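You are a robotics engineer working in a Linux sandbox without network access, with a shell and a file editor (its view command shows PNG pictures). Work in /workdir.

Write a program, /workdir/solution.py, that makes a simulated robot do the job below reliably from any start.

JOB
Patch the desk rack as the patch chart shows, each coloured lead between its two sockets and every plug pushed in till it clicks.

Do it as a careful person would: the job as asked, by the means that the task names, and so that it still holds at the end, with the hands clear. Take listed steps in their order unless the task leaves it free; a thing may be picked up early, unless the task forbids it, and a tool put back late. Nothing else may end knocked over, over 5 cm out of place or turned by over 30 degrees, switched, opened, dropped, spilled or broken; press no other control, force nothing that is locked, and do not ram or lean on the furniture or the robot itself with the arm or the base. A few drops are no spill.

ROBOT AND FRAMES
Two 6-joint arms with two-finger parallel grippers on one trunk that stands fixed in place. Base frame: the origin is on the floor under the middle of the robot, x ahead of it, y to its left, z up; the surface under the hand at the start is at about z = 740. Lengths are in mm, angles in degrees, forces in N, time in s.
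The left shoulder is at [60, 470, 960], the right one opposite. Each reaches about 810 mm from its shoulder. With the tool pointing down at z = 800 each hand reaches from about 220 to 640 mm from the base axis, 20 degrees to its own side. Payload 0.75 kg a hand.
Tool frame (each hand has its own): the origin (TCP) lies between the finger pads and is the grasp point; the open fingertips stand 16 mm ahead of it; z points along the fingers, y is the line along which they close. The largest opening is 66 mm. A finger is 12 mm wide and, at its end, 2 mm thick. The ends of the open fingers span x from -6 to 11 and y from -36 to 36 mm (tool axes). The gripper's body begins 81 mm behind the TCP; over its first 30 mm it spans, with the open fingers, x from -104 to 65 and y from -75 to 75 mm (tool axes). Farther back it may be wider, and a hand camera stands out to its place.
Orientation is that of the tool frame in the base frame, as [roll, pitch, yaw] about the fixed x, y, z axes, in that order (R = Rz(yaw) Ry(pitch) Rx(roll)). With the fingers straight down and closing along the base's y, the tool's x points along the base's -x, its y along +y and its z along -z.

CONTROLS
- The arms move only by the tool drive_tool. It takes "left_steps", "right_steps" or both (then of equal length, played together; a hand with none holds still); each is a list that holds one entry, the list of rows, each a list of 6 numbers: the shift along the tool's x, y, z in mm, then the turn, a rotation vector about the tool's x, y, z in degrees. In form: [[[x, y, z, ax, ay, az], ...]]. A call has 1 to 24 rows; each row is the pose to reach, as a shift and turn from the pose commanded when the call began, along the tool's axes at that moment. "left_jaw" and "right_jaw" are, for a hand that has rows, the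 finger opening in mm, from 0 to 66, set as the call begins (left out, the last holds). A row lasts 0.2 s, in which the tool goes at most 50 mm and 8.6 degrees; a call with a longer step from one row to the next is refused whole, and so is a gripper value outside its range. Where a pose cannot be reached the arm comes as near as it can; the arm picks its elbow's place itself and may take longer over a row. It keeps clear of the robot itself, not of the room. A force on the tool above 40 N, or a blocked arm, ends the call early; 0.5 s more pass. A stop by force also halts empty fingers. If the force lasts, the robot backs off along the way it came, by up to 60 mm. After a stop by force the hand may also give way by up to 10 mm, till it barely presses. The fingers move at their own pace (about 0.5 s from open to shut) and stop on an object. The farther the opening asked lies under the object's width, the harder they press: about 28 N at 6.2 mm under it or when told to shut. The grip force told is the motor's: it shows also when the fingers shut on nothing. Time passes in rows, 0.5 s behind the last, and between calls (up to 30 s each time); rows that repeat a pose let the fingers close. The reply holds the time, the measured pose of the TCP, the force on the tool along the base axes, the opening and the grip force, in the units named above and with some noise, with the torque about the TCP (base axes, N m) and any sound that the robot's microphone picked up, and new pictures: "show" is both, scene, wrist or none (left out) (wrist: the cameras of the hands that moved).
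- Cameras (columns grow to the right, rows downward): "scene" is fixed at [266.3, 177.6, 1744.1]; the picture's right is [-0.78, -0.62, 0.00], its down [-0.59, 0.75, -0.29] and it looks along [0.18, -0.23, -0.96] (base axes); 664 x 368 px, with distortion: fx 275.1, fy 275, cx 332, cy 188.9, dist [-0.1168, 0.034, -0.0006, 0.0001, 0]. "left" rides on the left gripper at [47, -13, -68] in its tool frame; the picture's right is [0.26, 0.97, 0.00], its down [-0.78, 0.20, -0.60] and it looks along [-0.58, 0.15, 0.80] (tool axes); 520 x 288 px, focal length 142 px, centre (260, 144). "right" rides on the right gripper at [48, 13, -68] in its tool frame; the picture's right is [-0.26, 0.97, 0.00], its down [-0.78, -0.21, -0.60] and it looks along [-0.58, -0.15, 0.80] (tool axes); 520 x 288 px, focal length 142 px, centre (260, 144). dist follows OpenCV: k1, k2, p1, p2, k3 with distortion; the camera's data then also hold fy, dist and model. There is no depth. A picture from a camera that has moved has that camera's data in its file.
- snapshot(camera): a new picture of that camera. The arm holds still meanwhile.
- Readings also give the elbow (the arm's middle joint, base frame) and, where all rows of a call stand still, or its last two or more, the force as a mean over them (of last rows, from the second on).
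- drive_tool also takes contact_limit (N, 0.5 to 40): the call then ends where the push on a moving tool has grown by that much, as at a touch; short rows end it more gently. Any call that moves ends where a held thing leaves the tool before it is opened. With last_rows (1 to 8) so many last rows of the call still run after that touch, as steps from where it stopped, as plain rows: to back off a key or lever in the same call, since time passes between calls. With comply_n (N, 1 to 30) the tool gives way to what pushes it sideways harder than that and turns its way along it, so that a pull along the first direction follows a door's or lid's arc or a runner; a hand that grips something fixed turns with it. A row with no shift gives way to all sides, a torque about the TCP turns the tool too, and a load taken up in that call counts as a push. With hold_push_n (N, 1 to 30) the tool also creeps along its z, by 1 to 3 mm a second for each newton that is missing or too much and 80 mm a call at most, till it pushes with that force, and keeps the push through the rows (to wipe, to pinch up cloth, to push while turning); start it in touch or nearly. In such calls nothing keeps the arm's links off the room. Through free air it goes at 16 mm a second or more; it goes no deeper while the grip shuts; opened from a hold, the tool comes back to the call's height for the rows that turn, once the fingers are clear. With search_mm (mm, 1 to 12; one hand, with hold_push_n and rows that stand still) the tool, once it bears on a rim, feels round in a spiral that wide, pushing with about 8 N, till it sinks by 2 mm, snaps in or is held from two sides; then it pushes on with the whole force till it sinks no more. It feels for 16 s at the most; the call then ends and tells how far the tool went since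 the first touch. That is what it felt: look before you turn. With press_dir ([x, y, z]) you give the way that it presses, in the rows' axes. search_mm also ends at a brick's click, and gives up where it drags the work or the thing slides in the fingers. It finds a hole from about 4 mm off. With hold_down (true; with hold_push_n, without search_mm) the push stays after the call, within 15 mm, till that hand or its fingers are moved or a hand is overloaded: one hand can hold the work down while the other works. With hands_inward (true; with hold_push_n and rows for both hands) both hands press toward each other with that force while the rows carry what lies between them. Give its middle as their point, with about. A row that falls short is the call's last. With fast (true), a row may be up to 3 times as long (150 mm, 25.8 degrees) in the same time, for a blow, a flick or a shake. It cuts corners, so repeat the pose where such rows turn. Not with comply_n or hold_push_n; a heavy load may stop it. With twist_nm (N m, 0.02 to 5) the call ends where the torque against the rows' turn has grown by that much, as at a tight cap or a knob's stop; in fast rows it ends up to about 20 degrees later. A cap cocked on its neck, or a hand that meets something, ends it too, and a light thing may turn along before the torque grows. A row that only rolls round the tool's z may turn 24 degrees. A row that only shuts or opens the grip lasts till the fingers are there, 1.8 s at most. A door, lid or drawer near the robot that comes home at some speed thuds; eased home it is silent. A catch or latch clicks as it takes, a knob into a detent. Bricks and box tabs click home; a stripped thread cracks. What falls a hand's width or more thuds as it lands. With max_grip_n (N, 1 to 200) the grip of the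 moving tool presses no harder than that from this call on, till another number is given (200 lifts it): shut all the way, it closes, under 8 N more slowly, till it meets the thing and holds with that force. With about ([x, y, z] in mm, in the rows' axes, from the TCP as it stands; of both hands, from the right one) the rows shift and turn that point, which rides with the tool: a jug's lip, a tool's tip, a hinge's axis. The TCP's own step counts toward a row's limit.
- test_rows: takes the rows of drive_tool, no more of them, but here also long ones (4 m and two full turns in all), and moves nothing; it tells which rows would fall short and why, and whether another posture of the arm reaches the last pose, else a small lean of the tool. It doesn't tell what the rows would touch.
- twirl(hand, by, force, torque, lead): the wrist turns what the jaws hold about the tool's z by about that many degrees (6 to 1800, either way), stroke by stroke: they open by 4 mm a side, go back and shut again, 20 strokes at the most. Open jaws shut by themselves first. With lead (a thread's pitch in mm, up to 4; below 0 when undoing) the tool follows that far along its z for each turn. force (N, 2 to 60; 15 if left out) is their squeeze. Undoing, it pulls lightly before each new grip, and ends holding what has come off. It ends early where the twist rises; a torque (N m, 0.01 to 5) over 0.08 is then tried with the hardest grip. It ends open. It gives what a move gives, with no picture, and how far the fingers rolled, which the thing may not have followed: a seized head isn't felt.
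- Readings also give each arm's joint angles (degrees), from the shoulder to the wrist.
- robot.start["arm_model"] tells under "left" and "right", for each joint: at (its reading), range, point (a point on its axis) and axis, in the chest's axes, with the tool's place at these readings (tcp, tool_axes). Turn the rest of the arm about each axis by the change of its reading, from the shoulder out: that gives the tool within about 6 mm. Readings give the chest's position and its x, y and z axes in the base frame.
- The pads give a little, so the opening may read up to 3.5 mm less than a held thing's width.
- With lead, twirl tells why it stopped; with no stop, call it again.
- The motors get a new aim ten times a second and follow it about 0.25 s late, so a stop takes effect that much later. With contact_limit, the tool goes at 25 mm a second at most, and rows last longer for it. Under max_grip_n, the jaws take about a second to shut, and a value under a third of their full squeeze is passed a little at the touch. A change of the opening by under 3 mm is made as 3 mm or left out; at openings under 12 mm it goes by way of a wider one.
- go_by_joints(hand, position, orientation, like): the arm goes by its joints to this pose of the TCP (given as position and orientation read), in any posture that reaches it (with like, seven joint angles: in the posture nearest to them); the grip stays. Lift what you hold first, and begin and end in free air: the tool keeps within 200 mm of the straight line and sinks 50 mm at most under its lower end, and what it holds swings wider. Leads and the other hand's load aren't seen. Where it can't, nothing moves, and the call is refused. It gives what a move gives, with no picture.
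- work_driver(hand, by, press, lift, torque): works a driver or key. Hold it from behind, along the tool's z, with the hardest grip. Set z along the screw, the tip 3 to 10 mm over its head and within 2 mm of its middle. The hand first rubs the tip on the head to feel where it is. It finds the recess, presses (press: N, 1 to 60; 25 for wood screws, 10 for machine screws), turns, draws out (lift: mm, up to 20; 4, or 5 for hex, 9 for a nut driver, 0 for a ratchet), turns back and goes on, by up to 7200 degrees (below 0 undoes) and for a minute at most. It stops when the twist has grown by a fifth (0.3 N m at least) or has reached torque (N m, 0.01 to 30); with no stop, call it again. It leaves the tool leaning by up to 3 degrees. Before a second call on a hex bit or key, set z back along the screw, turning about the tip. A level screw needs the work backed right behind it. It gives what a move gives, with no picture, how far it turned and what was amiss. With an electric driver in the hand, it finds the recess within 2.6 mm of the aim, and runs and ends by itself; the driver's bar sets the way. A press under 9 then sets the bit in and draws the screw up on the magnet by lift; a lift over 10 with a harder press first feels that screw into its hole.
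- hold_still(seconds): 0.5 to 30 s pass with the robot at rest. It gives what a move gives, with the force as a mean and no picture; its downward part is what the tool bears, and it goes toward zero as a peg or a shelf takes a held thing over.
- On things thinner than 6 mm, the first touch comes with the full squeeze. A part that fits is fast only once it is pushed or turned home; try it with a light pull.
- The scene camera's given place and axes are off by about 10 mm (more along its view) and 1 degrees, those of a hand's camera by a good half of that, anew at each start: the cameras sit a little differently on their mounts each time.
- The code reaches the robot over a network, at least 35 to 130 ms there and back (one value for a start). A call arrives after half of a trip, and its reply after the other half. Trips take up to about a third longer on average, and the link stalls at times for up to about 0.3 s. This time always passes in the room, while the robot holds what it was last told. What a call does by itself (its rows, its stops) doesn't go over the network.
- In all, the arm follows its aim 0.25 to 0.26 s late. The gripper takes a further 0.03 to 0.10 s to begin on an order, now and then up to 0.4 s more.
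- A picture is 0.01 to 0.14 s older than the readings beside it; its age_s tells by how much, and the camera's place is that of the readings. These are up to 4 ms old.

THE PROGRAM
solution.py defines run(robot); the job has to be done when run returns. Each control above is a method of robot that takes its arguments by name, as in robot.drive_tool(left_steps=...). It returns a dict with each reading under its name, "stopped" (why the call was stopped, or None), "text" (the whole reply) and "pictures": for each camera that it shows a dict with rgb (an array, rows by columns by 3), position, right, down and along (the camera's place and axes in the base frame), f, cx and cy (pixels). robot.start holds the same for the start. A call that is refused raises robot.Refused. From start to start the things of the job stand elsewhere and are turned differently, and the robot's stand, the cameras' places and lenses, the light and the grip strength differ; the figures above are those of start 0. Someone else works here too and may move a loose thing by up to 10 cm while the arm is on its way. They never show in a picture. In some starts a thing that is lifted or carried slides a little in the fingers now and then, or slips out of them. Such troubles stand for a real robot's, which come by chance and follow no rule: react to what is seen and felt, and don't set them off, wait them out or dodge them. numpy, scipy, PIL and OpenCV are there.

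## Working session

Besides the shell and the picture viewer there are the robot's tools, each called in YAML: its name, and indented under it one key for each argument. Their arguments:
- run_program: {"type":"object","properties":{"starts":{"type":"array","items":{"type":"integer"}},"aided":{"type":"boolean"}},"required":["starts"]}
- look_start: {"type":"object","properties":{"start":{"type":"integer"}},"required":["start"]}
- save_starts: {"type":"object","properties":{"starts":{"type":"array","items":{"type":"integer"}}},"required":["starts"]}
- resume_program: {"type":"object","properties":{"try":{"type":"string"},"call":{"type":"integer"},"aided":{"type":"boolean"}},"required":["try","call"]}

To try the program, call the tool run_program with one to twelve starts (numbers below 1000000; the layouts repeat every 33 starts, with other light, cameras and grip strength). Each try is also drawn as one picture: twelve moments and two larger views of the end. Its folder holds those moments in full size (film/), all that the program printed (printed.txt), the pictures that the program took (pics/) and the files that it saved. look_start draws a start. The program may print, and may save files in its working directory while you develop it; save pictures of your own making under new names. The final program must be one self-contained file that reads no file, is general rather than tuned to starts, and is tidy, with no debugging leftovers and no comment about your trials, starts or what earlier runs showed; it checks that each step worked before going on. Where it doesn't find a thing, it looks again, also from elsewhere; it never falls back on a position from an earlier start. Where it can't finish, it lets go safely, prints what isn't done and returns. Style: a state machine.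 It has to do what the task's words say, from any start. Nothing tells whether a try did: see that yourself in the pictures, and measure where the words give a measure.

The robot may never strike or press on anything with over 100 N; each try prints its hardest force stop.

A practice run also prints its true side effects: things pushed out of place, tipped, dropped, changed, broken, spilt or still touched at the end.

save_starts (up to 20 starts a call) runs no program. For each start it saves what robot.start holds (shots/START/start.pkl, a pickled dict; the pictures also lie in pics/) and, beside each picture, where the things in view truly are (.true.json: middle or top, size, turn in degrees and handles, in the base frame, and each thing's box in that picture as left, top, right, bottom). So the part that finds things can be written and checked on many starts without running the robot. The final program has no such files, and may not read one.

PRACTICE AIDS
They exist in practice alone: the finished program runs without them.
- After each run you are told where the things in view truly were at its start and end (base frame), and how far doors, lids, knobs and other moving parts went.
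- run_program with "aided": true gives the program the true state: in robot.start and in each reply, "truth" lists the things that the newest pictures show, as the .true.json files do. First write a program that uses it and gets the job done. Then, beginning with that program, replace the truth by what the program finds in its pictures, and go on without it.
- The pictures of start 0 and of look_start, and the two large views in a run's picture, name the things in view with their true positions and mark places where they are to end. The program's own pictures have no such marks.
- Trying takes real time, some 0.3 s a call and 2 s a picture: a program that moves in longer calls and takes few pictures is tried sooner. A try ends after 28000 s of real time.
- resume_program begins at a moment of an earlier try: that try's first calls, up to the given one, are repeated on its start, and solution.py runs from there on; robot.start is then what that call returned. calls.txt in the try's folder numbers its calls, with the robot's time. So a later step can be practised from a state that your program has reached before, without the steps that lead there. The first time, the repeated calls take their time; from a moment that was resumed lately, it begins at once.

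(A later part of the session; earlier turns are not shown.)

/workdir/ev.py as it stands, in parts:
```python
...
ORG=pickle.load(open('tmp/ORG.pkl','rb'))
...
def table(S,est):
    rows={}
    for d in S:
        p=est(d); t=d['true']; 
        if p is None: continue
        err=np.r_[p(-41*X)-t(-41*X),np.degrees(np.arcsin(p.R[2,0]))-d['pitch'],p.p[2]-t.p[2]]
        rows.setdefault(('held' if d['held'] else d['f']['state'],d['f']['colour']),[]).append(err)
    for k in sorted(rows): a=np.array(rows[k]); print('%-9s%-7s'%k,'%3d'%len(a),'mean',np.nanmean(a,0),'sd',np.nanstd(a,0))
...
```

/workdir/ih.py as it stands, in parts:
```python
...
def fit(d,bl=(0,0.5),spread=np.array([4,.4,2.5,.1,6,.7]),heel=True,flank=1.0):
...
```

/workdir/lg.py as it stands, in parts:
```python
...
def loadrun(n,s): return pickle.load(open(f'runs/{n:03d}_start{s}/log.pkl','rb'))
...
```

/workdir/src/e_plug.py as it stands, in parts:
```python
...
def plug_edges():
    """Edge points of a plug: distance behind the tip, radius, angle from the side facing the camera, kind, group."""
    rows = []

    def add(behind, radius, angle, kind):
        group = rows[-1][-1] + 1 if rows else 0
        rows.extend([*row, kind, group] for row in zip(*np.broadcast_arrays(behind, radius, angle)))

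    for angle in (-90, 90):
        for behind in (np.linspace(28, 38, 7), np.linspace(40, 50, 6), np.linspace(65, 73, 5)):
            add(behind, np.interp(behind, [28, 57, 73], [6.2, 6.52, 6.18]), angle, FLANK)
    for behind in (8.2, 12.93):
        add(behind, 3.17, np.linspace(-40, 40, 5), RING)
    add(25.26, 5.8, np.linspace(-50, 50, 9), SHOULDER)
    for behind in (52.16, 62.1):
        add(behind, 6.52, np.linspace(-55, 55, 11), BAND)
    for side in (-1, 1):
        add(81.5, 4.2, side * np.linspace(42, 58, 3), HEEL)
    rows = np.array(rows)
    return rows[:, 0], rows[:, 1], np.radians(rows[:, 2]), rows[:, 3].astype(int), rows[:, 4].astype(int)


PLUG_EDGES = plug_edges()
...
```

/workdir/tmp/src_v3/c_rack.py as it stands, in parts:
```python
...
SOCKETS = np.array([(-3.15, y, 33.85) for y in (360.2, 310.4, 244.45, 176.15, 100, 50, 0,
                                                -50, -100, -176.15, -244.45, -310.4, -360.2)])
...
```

```bash
cd /workdir && sed -i 's/add(81.5, 4.2/add(82.0, 4.2/' src/e_plug.py && cat > ih2.py <<'E'
from ih import *
for kw in(dict(bl=(.1,.15),flank=2),dict(bl=(.1,.15),flank=1),dict(bl=(.12,.001),flank=1.5)):
    print(kw); table(S,lambda d:fit(d,**kw))
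G=PLUG_EDGES[4]
for g in np.unique(G)[-4:]:
    k=np.flatnonzero(G==g)[0]
    print(g,PLUG_EDGES[0][k],PLUG_EDGES[3][k],*['%s %5.2f(%.2f,%d)'%(c[0],np.median(r),np.std(r),len(r)) for c in COLS for r in [np.concatenate([d['res'][G[d['index']]==g] for d in S if d['f']['colour']==c])] if len(r)])
for d in S:
    p=d['fit'];t=d['true']; e=np.degrees(np.arcsin(p.R[2,0]))-d['pitch']
    if abs(e)>2 or abs(p.p[1]-t.p[1])>1.5: print(d['run'][1],d['f']['n'],d['f']['colour'],d['f']['state'],np.r_[p(-41*X)-t(-41*X),np.degrees(np.arcsin(p.R[2,0])),d['pitch']],'b %.2f like %.2f'%(d['b'],d['like']),(np.abs(d['res'])<.7).sum())
E
python ih2.py
```

```text
{'bl': (0.1, 0.15), 'flank': 2}
held     blue     16 mean [-0.12  0.23 -0.32  0.99  0.39] sd [0.35 0.55 0.36 0.44 0.54]
held     green    16 mean [-0.27  0.78 -0.02  1.61  1.13] sd [0.52 1.38 0.6  0.6  0.57]
held     red      12 mean [ 0.    0.4  -0.45  1.81  0.76] sd [0.29 0.32 0.28 0.36 0.37]
held     white    38 mean [0.11 0.35 0.04 0.63 0.48] sd [0.34 0.78 0.62 1.76 1.55]
held     yellow   12 mean [-0.05  0.12 -0.55  2.22  1.04] sd [0.28 0.34 0.51 0.9  0.6 ]
{'bl': (0.1, 0.15), 'flank': 1}
held     blue     16 mean [-0.12  0.23 -0.26  0.92  0.4 ] sd [0.35 0.58 0.35 0.43 0.55]
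held     green    16 mean [-0.27  0.8  -0.02  1.59  1.12] sd [0.52 1.38 0.6  0.6  0.55]
held     red      12 mean [-0.    0.39 -0.44  1.81  0.76] sd [0.29 0.32 0.29 0.4  0.37]
held     white    38 mean [0.08 0.4  0.3  0.04 0.32] sd [0.36 0.76 0.63 1.99 1.63]
held     yellow   12 mean [-0.05  0.11 -0.58  2.35  1.1 ] sd [0.29 0.34 0.5  0.8  0.55]
{'bl': (0.12, 0.001), 'flank': 1.5}
held     blue     16 mean [-0.12  0.17 -0.13  0.55  0.26] sd [0.34 0.55 0.34 0.39 0.52]
held     green    16 mean [-0.25  0.79  0.11  1.02  0.84] sd [0.52 1.38 0.61 0.79 0.53]
held     red      12 mean [ 0.    0.41 -0.25  1.32  0.57] sd [0.29 0.33 0.34 0.82 0.46]
held     white    38 mean [0.1  0.37 0.15 0.38 0.41] sd [0.36 0.77 0.63 1.64 1.5 ]
held     yellow   12 mean [-0.03  0.14 -0.43  1.66  0.76] sd [0.3  0.33 0.54 1.13 0.66]
9 52.16 3 y -0.05(0.14,132) r -0.02(0.14,131) w -0.01(0.13,414) b -0.11(0.09,172) g -0.11(0.11,174)
10 62.1 3 y  0.12(0.18,132) r  0.11(0.15,131) w  0.02(0.13,413) b  0.15(0.15,171) g  0.17(0.13,173)
11 82.0 4 y -0.41(0.45,31) r -0.74(0.38,34) w -0.70(0.47,72) b -0.44(0.37,44) g -0.68(0.25,39)
12 82.0 4 y -0.44(0.43,27) r -0.86(0.40,36) w -0.36(0.51,77) b -0.55(0.35,34) g -0.55(0.20,48)
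0 53 red grasp [-0.08 -0.06 -0.37  1.42 -1.  ] b 0.12 like 0.96 81
0 55 red enter [ 0.4  -0.27 -0.5   1.11 -1.  ] b 0.12 like 0.97 78
0 63 yellow grasp [-0.12  0.74  0.07  1.73 -1.  ] b 0.12 like 0.98 82
0 64 yellow enter [ 0.18 -0.21 -0.05  0.71 -2.  ] b 0.12 like 0.98 83
0 66 yellow enter [-0.18  0.41 -0.92  0.24 -3.  ] b 0.12 like 0.98 82
0 75 green enter [-0.23 -0.11 -0.75 -0.9  -3.  ] b 0.12 like 0.98 64
0 84 green enter [-1.32  2.92  0.59 -1.79 -3.  ] b 0.12 like 0.97 63
0 85 green enter [-1.06  2.94  0.75 -1.3  -2.  ] b 0.12 like 0.96 58
0 86 green enter [-0.94  2.22  0.99 -1.21 -3.  ] b 0.12 like 0.96 59
0 93 white grasp [-0.4   1.08  0.29 19.66 19.  ] b 0.12 like 0.80 53
0 99 white grasp [  0.67   0.8    0.14 -11.05 -10.  ] b 0.12 like 0.75 49
10 24 white enter [ 0.21  0.15 -0.36  3.85  4.  ] b 0.12 like 0.82 54
10 27 white enter [0.26 0.36 0.2  8.13 9.  ] b 0.12 like 0.81 60
10 28 white enter [-0.01  1.05  1.36  9.56  6.  ] b 0.12 like 0.80 54
10 29 white enter [0.13 1.08 1.26 9.37 5.  ] b 0.12 like 0.78 53
10 30 white enter [ 0.39 -0.21 -0.63  4.99  5.  ] b 0.12 like 0.79 58
10 31 white enter [ 0.21  0.26 -0.35  4.56  5.  ] b 0.12 like 0.75 58
10 32 white enter [-0.23  0.48  0.74  8.69  5.  ] b 0.12 like 0.77 55
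10 33 white enter [ 0.06  0.22 -0.    3.54  5.  ] b 0.12 like 0.78 56
10 34 white enter [0.09 0.83 0.71 8.97 5.  ] b 0.12 like 0.79 56
10 35 white enter [ 0.61 -0.32  0.3   4.15  6.  ] b 0.12 like 0.73 59
10 36 white enter [0.39 0.5  1.35 8.15 5.  ] b 0.12 like 0.79 58
10 37 white enter [0.41 0.52 0.11 4.64 6.  ] b 0.12 like 0.73 63
10 38 white enter [0.47 0.24 0.72 4.59 6.  ] b 0.12 like 0.78 57
10 95 yellow grasp [ 0.44  0.11 -1.02  1.21 -1.  ] b 0.12 like 0.97 76
10 96 yellow enter [ 0.19 -0.26 -1.05  1.41 -1.  ] b 0.12 like 0.97 76
10 97 yellow enter [-0.3   0.24 -1.1   1.14 -1.  ] b 0.12 like 0.97 77
10 98 yellow enter [ 0.11 -0.13 -0.9   1.32 -1.  ] b 0.12 like 0.97 75
10 116 green enter [-0.35  2.8   1.13 -0.83  0.  ] b 0.12 like 0.96 58
10 117 green enter [ 0.02  2.33  1.05 -1.05 -1.  ] b 0.12 like 0.96 56
10 118 green enter [-0.44  1.79  0.28 -0.99 -1.  ] b 0.12 like 0.96 56
10 150 white grasp [-1.06  4.19  1.57  9.15 10.  ] b 0.12 like 0.85 63
10 154 white enter [ 0.28  0.16  1.16 10.3   7.  ] b 0.12 like 0.85 60
```

```bash
cd /workdir && sed -i 's/add(82.0, 4.2/add(80.6, 4.2/' src/e_plug.py && python ih2.py | head -42; python - <<'E'
from ev import *
for s in (0,10):
    L=loadrun(10,s); o=ORG[s]; D={}
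    for e in L[-200:]:
        for t in e['rep'].get('truth',[]):
            if t['name'].endswith('plug') and t['centre'][2]>765:
                c=np.array(t['centre'])-o; k=np.argmin(np.abs(SOCKETS[:,1]-c[1])); D[k]=(c-SOCKETS[k],t['yaw'],t['tilt'])
    print(s,o); [print(k,*D[k]) for k in sorted(D)]
E
grep -n -A14 "green->11" runs/010_start10/dev.txt | cut -c1-200
```

```text
{'bl': (0.1, 0.15), 'flank': 2}
held     blue     16 mean [-0.16  0.12  0.3  -0.42 -0.01] sd [0.35 0.43 0.5  0.64 0.47]
held     green    16 mean [-0.23  0.72  0.47 -0.38  0.2 ] sd [0.5  1.36 0.51 0.42 0.44]
held     red      12 mean [-0.03  0.49  0.38 -0.34  0.05] sd [0.29 0.32 0.27 0.25 0.34]
held     white    38 mean [ 0.06  0.38  0.56 -0.8  -0.  ] sd [0.38 0.8  0.65 1.16 1.32]
held     yellow   12 mean [-0.02  0.18 -0.13  0.56  0.28] sd [0.29 0.33 0.41 0.51 0.38]
{'bl': (0.1, 0.15), 'flank': 1}
held     blue     16 mean [-0.15  0.15  0.21 -0.21  0.06] sd [0.34 0.43 0.46 0.64 0.49]
held     green    16 mean [-0.23  0.75  0.47 -0.38  0.2 ] sd [0.5  1.36 0.51 0.41 0.44]
held     red      12 mean [-0.03  0.49  0.35 -0.26  0.07] sd [0.29 0.32 0.27 0.28 0.34]
held     white    38 mean [ 0.06  0.4   0.65 -0.95 -0.03] sd [0.38 0.81 0.7  1.01 1.28]
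held     yellow   12 mean [-0.02  0.18 -0.16  0.67  0.31] sd [0.29 0.33 0.41 0.51 0.38]
{'bl': (0.12, 0.001), 'flank': 1.5}
held     blue     16 mean [-0.16  0.12  0.35 -0.53 -0.03] sd [0.35 0.45 0.4  0.47 0.48]
held     green    16 mean [-0.23  0.74  0.48 -0.4   0.19] sd [0.5  1.36 0.51 0.41 0.43]
held     red      12 mean [-0.03  0.49  0.33 -0.13  0.1 ] sd [0.29 0.33 0.27 0.44 0.38]
held     white    38 mean [ 0.07  0.38  0.53 -0.64  0.08] sd [0.38 0.8  0.64 1.27 1.38]
held     yellow   12 mean [-0.02  0.19 -0.12  0.56  0.28] sd [0.29 0.33 0.4  0.56 0.42]
9 52.16 3 y -0.01(0.12,132) r  0.05(0.12,131) w  0.06(0.11,411) b -0.06(0.08,169) g -0.04(0.09,170)
10 62.1 3 y  0.01(0.15,132) r -0.06(0.13,129) w -0.09(0.11,410) b  0.04(0.11,169) g  0.02(0.08,168)
11 80.6 4 y -0.01(0.34,36) r  0.15(0.22,36) w  0.02(0.17,111) b  0.09(0.61,41) g  0.02(0.15,48)
12 80.6 4 y  0.05(0.21,36) r  0.04(0.21,36) w  0.17(0.43,97) b -0.13(0.60,48) g  0.14(0.17,48)
0 84 green enter [-1.26  2.81  0.94 -3.54 -3.  ] b 0.12 like 0.97 60
0 85 green enter [-1.01  2.89  1.09 -2.99 -2.  ] b 0.12 like 0.96 58
0 86 green enter [-0.89  2.14  1.33 -2.94 -3.  ] b 0.12 like 0.96 57
0 93 white grasp [-0.34  1.07  0.13 17.23 19.  ] b 0.12 like 0.80 56
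0 99 white grasp [  0.85   0.92  -0.02 -10.81 -10.  ] b 0.12 like 0.75 48
10 27 white enter [0.27 0.41 0.16 8.18 9.  ] b 0.12 like 0.81 58
10 28 white enter [-0.    1.28  1.81  8.04  6.  ] b 0.12 like 0.80 51
10 29 white enter [0.14 1.31 1.74 7.94 5.  ] b 0.12 like 0.78 47
10 31 white enter [ 0.2   0.26 -0.23  4.15  5.  ] b 0.12 like 0.75 62
10 32 white enter [-0.21  0.8   1.17  7.76  5.  ] b 0.12 like 0.77 46
10 33 white enter [ 0.07  0.22 -0.1   3.88  5.  ] b 0.12 like 0.78 61
10 34 white enter [0.13 1.15 1.19 7.76 5.  ] b 0.12 like 0.79 48
10 35 white enter [ 0.62 -0.34  0.1   4.81  6.  ] b 0.12 like 0.73 62
10 36 white enter [0.41 0.82 1.92 6.3  5.  ] b 0.12 like 0.79 49
10 37 white enter [0.42 0.5  0.02 4.92 6.  ] b 0.12 like 0.73 68
10 38 white enter [0.48 0.24 0.67 4.76 6.  ] b 0.12 like 0.78 62
10 116 green enter [-0.33  2.75  1.26 -1.35  0.  ] b 0.12 like 0.96 63
10 117 green enter [ 0.04  2.26  1.18 -1.58 -1.  ] b 0.12 like 0.96 61
10 118 green enter [-0.42  1.7   0.42 -1.55 -1.  ] b 0.12 like 0.96 61
10 150 white grasp [-1.15  4.1   1.8   8.63 10.  ] b 0.12 like 0.85 75
0 [555. -60. 740.]
1 [-14.85  -0.4    0.15] -90.0 90
3 [-15.85  -0.15   0.15] -91.0 90
5 [-14.85  -1.     0.15] -88.0 91
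6 [-14.85  -1.     0.15] -89.0 90
7 [-14.85  -1.     0.15] -88.0 90
9 [-15.85   1.15   0.15] -92.0 91
10 [-14.85   0.45   0.15] -91.0 90
11 [-14.85   1.4    0.15] -92.0 90
10 [555. -10. 740.]
1 [-14.85  -0.4    1.15] 89.0 89
2 [-14.85  -0.45  -0.85] -91.0 91
3 [-14.85  -0.15   0.15] -91.0 90
4 [-14.85   0.     0.15] -90.0 90
5 [-14.85  -1.     0.15] -88.0 91
6 [-14.85  -1.     0.15] -89.0 90
7 [-14.85  -1.     0.15] -88.0 90
8 [-44.85  13.    22.15] -104.0 100
9 [-14.85   1.15   0.15] -91.0 91
10 [-14.85   0.45   0.15] -91.0 90
11 [-14.85   1.4    0.15] -92.0 90
130:254.2 APPROACH right green->11 cost 0.17 behind 42 direct True at [ -80.25 -285.33] yaw -27
131-  see 52 (41, np.float64(0.52)) green like 0.94 77 tip [ -80.47 -286.08    7.08] ax [-27.57   0.65] inhand [12.92 -0.31 80.46] [ 0.53 29.48] w 65.9
132:261.9 GRASP right green->11 cost 0.16 behind 42 direct True at [ -80.47 -286.08] yaw -28
133-  see 53 (13, np.float64(0.35)) green like 0.94 75 tip [ -80.51 -286.06    6.88] ax [-27.51  -0.41] inhand [29.79  1.12 45.17] [ 0.15 30.53] w 23.7
134-  see 54 (9, np.float64(0.34)) green like 0.75 39 tip [ -80.65 -285.98    7.59] ax [-27.42  -0.6 ] inhand [38.8   0.93 32.09] [-0.23 30.59] w 23.7
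135-  see 55 (49, np.float64(0.41)) green like 0.75 35 tip [ -80.56 -285.47   61.02] ax [-27.45  -0.64] inhand [38.79 -0.35 31.86] [-0.34 30.48] w 12.6
136-  see 55 (49, np.float64(0.41)) green like 0.75 34 tip [ -80.62 -285.44   61.11] ax [-27.39  -0.9 ] inhand [38.78 -0.35 31.74] [-0.4  30.73] w 12.6
137-274.5 CARRY 
138-279.8 ENTER 
139-  see 56 (34, np.float64(0.59)) green like 0.75 38 tip [ -24.61 -311.65   34.13] ax [-0.12  0.44] inhand [38.87 -0.19 31.96] [-0.14 29.85] w 12.6
140-  see 56 (34, np.float64(0.59)) green like 0.75 38 tip [ -24.45 -311.66   33.92] ax [-0.1   1.04] inhand [38.91 -0.22 32.22] [-0.05 29.26] w 12.6
141-  see 57 (40, np.float64(0.55)) green like 0.75 38 tip [ -15.06 -309.05   33.35] ax [-0.11 -0.04] inhand [38.83 -0.18 32.26] [-0.04 29.77] w 12.6
142-  see 57 (40, np.float64(0.55)) green like 0.75 38 tip [ -14.97 -309.04   33.23] ax [-0.09  0.26] inhand [38.85 -0.21 32.41] [-0.01 29.47] w 12.6
143-  see 58 (44, np.float64(0.57)) green like 0.75 38 tip [  -6.44 -310.27   33.9 ] ax [-0.07  0.25] inhand [38.85 -0.17 32.37] [-0.   29.45] w 12.6
144-  see 58 (44, np.float64(0.57)) green like 0.75 38 tip [  -6.32 -310.28   33.72] ax [-0.06  0.69] inhand [38.88 -0.19 32.58] [ 0.06 29.01] w 12.6
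145-  settle 0.24 [-0.79  0.13  0.05] q [ 28.26  29.57 112.7  -57.36  24.97 -99.98]
146-287.0 PUSH tip [ 6.97  0.46 -0.47] F [-2.3 -0.6  0.1] roll -10
```

```bash
cd /workdir && grep -A12 "PUSH" runs/010_start10/dev.txt | cut -c1-130 | sed -n 14,75p; grep -E "^[0-9.]+ (GRASP|APPROACH)|FAIL|INTERR|loose" runs/010_start0/dev.txt | cut -c1-220 | sed -n 1,50p
```

```text
--
141.2 PUSH tip [ 5.23 -0.34 -0.16] F [-1.4 -1.9  1.4] roll -18
  press 5 [ 5.33 -0.18 -0.25] F [-6.2 -2.4  4. ] 12.2 False
  press 9 [ 5.44 -0.31 -0.38] F [-11.8   1.6   3.1] 12.2 False
  press 13 [6.24 0.09 0.01] F [-17.5   4.4   2. ] 12.2 False
  press 16 [7.75 0.49 0.25] F [-18.    1.4   2.5] 12.2 False
  press 18.5 [8.15 0.34 0.23] F [-29.5  11.9   2.3] 12.2 False
147.4 BACK_OUT tip [8.15 0.34 0.23] F [-29.5  11.9   2.3] roll -18
151.4 ENTER 
  see 33 (46, np.float64(0.34)) white like 0.59 34 tip [-19.91   0.95  33.09] ax [ 0.63 -0.65] inhand [45.99 -0.08 28.47] [ 0.94 2
  see 33 (46, np.float64(0.34)) white like 0.62 24 tip [-20.37   5.59  43.41] ax [ 8.56 16.28] inhand [51.12 -1.3  18.45] [-1.06 1
  see 34 (44, np.float64(0.34)) white like 0.58 36 tip [-14.14   0.65  28.29] ax [ 0.04 -0.21] inhand [45.96 -0.19 28.46] [ 0.79 2
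  see 34 (44, np.float64(0.34)) white like 0.63 30 tip [-14.18   2.25  33.08] ax [2.41 7.2 ] inhand [48.42 -0.23 24.06] [ 0.84 22.
  see 35 (43, np.float64(0.33)) white like 0.58 35 tip [-7.39 -0.36 30.95] ax [-0.51  0.18] inhand [45.99  0.09 28.43] [ 1.29 29.6
--
177.2 PUSH tip [5.28 0.49 1.36] F [-6.2  7.  -1.2] roll -18
  press 5 [5.98 1.06 1.48] F [-5.7 -0.5  0.6] 12.2 False
  press 9 [6.58 1.16 1.7 ] F [-14.    5.8   1.9] 12.2 False
  press 13 [7.69 1.17 1.54] F [-15.4   3.7   1.2] 12.2 False
  press 16 [14.32  2.93  5.26] F [-16.1   2.3   0.1] 12.2 False
  press 18.5 [21.03  3.63  6.72] F [-14.9   0.8   0.2] 12.2 False
    ! 184.5 ['heard: snap']
  press 21 [24.21  2.85  5.7 ] F [-31.1  11.3   3.6] 12.2 True
184.5 RELEASE 
  see 39 (26, np.float64(0.23)) white like 0.61 39 tip [21.15 -1.19 31.37] ax [-2.3 -4.9] inhand [38.9  -1.81 67.18] [ 1.59 35.49]
190.2 WITHDRAW 
193.8 SURVEY 
  loose [40, 41] r(-62,116,-12) r(-79,53,-17) y(-106,299,-11) y(-116,248,-11) b(-109,-162,-1) b(-108,-111,-2) w(-16,-85,-10) g(-56
--
232.7 PUSH tip [6.65 0.89 0.56] F [-1.5  1.2 -1.4] roll 0
  press 5 [7.59 0.72 0.45] F [-6.5  0.5  1.4] 12.6 False
  press 9 [8.35 0.75 0.37] F [-10.6  -0.8   1.7] 12.6 False
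  press 13 [12.56 -0.25  1.66] F [-8.8 -0.2  0. ] 12.6 False
  press 16 [16.08  0.31  1.91] F [-15.8   0.2   2.2] 12.6 False
  press 18.5 [21.09 -0.01  3.04] F [-14.7   0.    1. ] 12.6 False
    ! 240.1 ['heard: snap']
  press 21 [24.51 -0.04  2.9 ] F [-25.1  -3.7   3.8] 12.6 True
240.1 RELEASE 
  see 49 (51, np.float64(0.39)) blue like 0.95 72 tip [  21.28 -175.84   32.89] ax [ 0.21 -2.31] inhand [45.36 -1.84 63.74] [-0.29
245.5 WITHDRAW 
249.2 SURVEY 
  loose [50, 51] r(-80,51,-18) r(-63,116,-11) y(-106,296,-12) y(-115,247,-11) b(-78,-79,23) w(-14,-86,-10) g(-80,-285,-27) g(-57,-
--
287.0 PUSH tip [ 6.97  0.46 -0.47] F [-2.3 -0.6  0.1] roll -10
  press 5 [ 7.77  0.19 -0.37] F [-10.6  -4.1   1.1] 12.6 False
  press 9 [10.91  0.52 -0.31] F [-8.8 -2.5 -0.2] 12.6 False
  press 13 [14.73  0.28  0.83] F [-11.6  -1.9   0.1] 12.6 False
  press 16 [17.23  0.08  0.5 ] F [-20.4  -2.7   4. ] 12.6 False
  press 18.5 [20.77  0.13  0.64] F [-16.4  -0.8   0.7] 12.6 False
    ! 294.4 ['heard: snap']
  press 21 [25.16  0.33  0.27] F [-23.2  -1.7   2.3] 12.6 True
294.4 RELEASE 
  see 59 (33, np.float64(0.38)) green like 0.94 71 tip [  21.64 -308.74   35.07] ax [0.13 0.96] inhand [39.13 -0.31 60.42] [ 0.48 
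299.8 WITHDRAW 
303.4 SURVEY 
  loose [60, 61] r(-63,116,-11) r(-80,52,-17) y(-106,298,-11) y(-116,247,-11) b(-78,-78,30) w(-15,-87,-11) g(-51,-199,22)
--
340.4 PUSH tip [ 6.75  0.5  -0.4 ] F [-3.3  2.5 -0.4] roll 0
  press 5 [ 8.01  0.53 -0.06] F [-10.5   4.3  -0.9] 12.2 False
  press 9 [11.96  0.69 -0.19] F [-10.1   4.1  -1.3] 12.2 False
  press 13 [15.11  1.02 -0.13] F [-13.2   2.9  -1.1] 12.2 False
  press 16 [19.7   0.94 -0.43] F [-16.6   2.8  -0.8] 12.2 False
  loose [15, 16] r(-47,99,-14) r(-35,148,-15) y(-50,249,-26) y(-69,205,-22) b(-32,-196,-3) b(-28,-145,-4) w(-57,-18,-32) w(-84,-62,-31) g(-36,-323,-0) g(-35,-272,-2)
61.1 APPROACH right white->6 cost 0.01 behind 42 direct True at [-57.39 -17.58] yaw -32
70.3 GRASP right white->6 cost 0.01 behind 42 direct True at [-58.01 -17.02] yaw -31
  loose [28, 29] r(-35,149,-15) r(-47,99,-14) y(-49,252,-23) y(-69,205,-22) b(-32,-197,-4) b(-28,-145,-4) w(-38,-95,-19) g(-36,-324,-1) g(-35,-273,-2)
129.0 APPROACH right blue->9 cost 0.06 behind 42 direct True at [ -31.82 -197.05] yaw -4
135.8 GRASP right blue->9 cost 0.80 behind 49 direct True at [ -31.47 -196.8 ] yaw -5
  loose [38, 39] r(-48,101,-13) r(-35,149,-15) y(-50,251,-24) y(-70,205,-21) b(-26,-146,-6) w(-38,-95,-19) g(-35,-272,-1) g(-36,-325,-1)
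182.3 APPROACH right blue->5 cost 0.12 behind 42 direct True at [ -25.52 -145.59] yaw -6
189.5 GRASP right blue->5 cost 0.98 behind 49 direct True at [ -25.29 -144.23] yaw -6
  loose [48, 49] r(-35,151,-13) r(-48,100,-14) y(-50,252,-23) y(-69,204,-22) w(-37,-97,-21) g(-36,-325,-1) g(-35,-271,-1)
237.0 APPROACH left red->1 cost 0.03 behind 42 direct True at [-34.59 151.27] yaw -13
243.6 GRASP left red->1 cost 0.03 behind 42 direct True at [-34.57 149.89] yaw -14
  loose [58, 59] r(-71,104,-50) y(-50,251,-25) y(-69,205,-22) w(-37,-98,-21) g(-35,-272,-1) g(-36,-324,-0)
289.6 APPROACH left yellow->3 cost 0.65 behind 42 direct True at [-49.62 250.95] yaw -25
295.8 GRASP left yellow->3 cost 0.57 behind 42 direct True at [-49.11 253.08] yaw -22
  loose [68, 69] r(-60,99,-56) y(-31,207,23) w(-37,-97,-20) g(-34,-273,-1) g(-36,-325,-2)
341.9 APPROACH right green->11 cost 0.78 behind 42 direct True at [ -35.61 -324.69] yaw -2
347.9 GRASP right green->11 cost 0.79 behind 42 direct True at [ -35.97 -324.72] yaw -2
  loose [78, 79] r(-61,99,-56) y(-30,208,23) w(-37,-97,-20) g(-6,-250,6)
395.9 APPROACH right green->7 cost 0.50 behind 42 direct True at [  -5.5  -250.38] yaw 6
402.3 GRASP right green->7 cost 0.47 behind 42 direct True at [  -5.93 -250.43] yaw 5
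  loose [88, 89] r(-62,98,-58) y(-31,208,24) w(-37,-97,-20)
454.4 APPROACH right white->10 cost 0.13 behind 42 direct True at [-37.01 -96.71] yaw -20
460.5 GRASP right white->10 cost 0.13 behind 42 direct True at [-37.96 -92.82] yaw -20
  INTERRUPTED stopped in row 10 (right hand): the held thing left the tool; the commanded pose is now the measured one
  loose [94, 95] r(-61,99,-57) y(-30,207,22) w(-52,-252,-58)
483.7 APPROACH right white->10 cost 0.29 behind 42 direct True at [ -51.72 -251.85] yaw -58
491.8 GRASP right white->10 cost 0.13 behind 42 direct True at [ -54.61 -251.09] yaw -54
  FAIL no click, depth 23.07357116051905
  loose [104, 105] r(-60,99,-57) y(-31,207,23)
545.3 APPROACH left red->2 cost 1.89 behind 42 direct True at [-60.48  98.75] yaw -57
  INTERRUPTED out of reach
  loose [106, 107] r(-62,99,-57) y(-30,207,22)
554.5 APPROACH left red->2 cost 1.99 behind 42 direct True at [-61.62  99.24] yaw -57
561.2 GRASP left red->2 cost 1.35 behind 57 direct True at [-57.05  99.31] yaw -50
  FAIL the fingers shut to 0.0 mm
  loose [111, 112] r(-55,104,-53) y(-28,207,22)
593.2 APPROACH left red->2 cost 2.75 behind 49 direct True at [-55.35 103.68] yaw -53
  INTERRUPTED out of reach
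  loose [113, 114] r(-54,104,-53) y(-28,206,21)
602.4 APPROACH left red->2 cost 2.75 behind 49 direct True at [-54.4  103.91] yaw -53
  INTERRUPTED out of reach
  loose [115, 116] r(-54,105,-53) y(-28,207,22)
611.5 APPROACH left red->2 cost 2.75 behind 49 direct True at [-54.29 104.65] yaw -53
  INTERRUPTED out of reach
  loose [117, 118] r(-55,104,-53) y(-28,207,23)
620.0 APPROACH left red->2 cost 2.60 behind 42 direct True at [-54.64 104.31] yaw -53
  INTERRUPTED out of reach
  loose [119, 120] r(-55,104,-53) y(-29,208,23)
628.7 APPROACH left red->2 cost 2.75 behind 49 direct True at [-54.69 104.2 ] yaw -53
```

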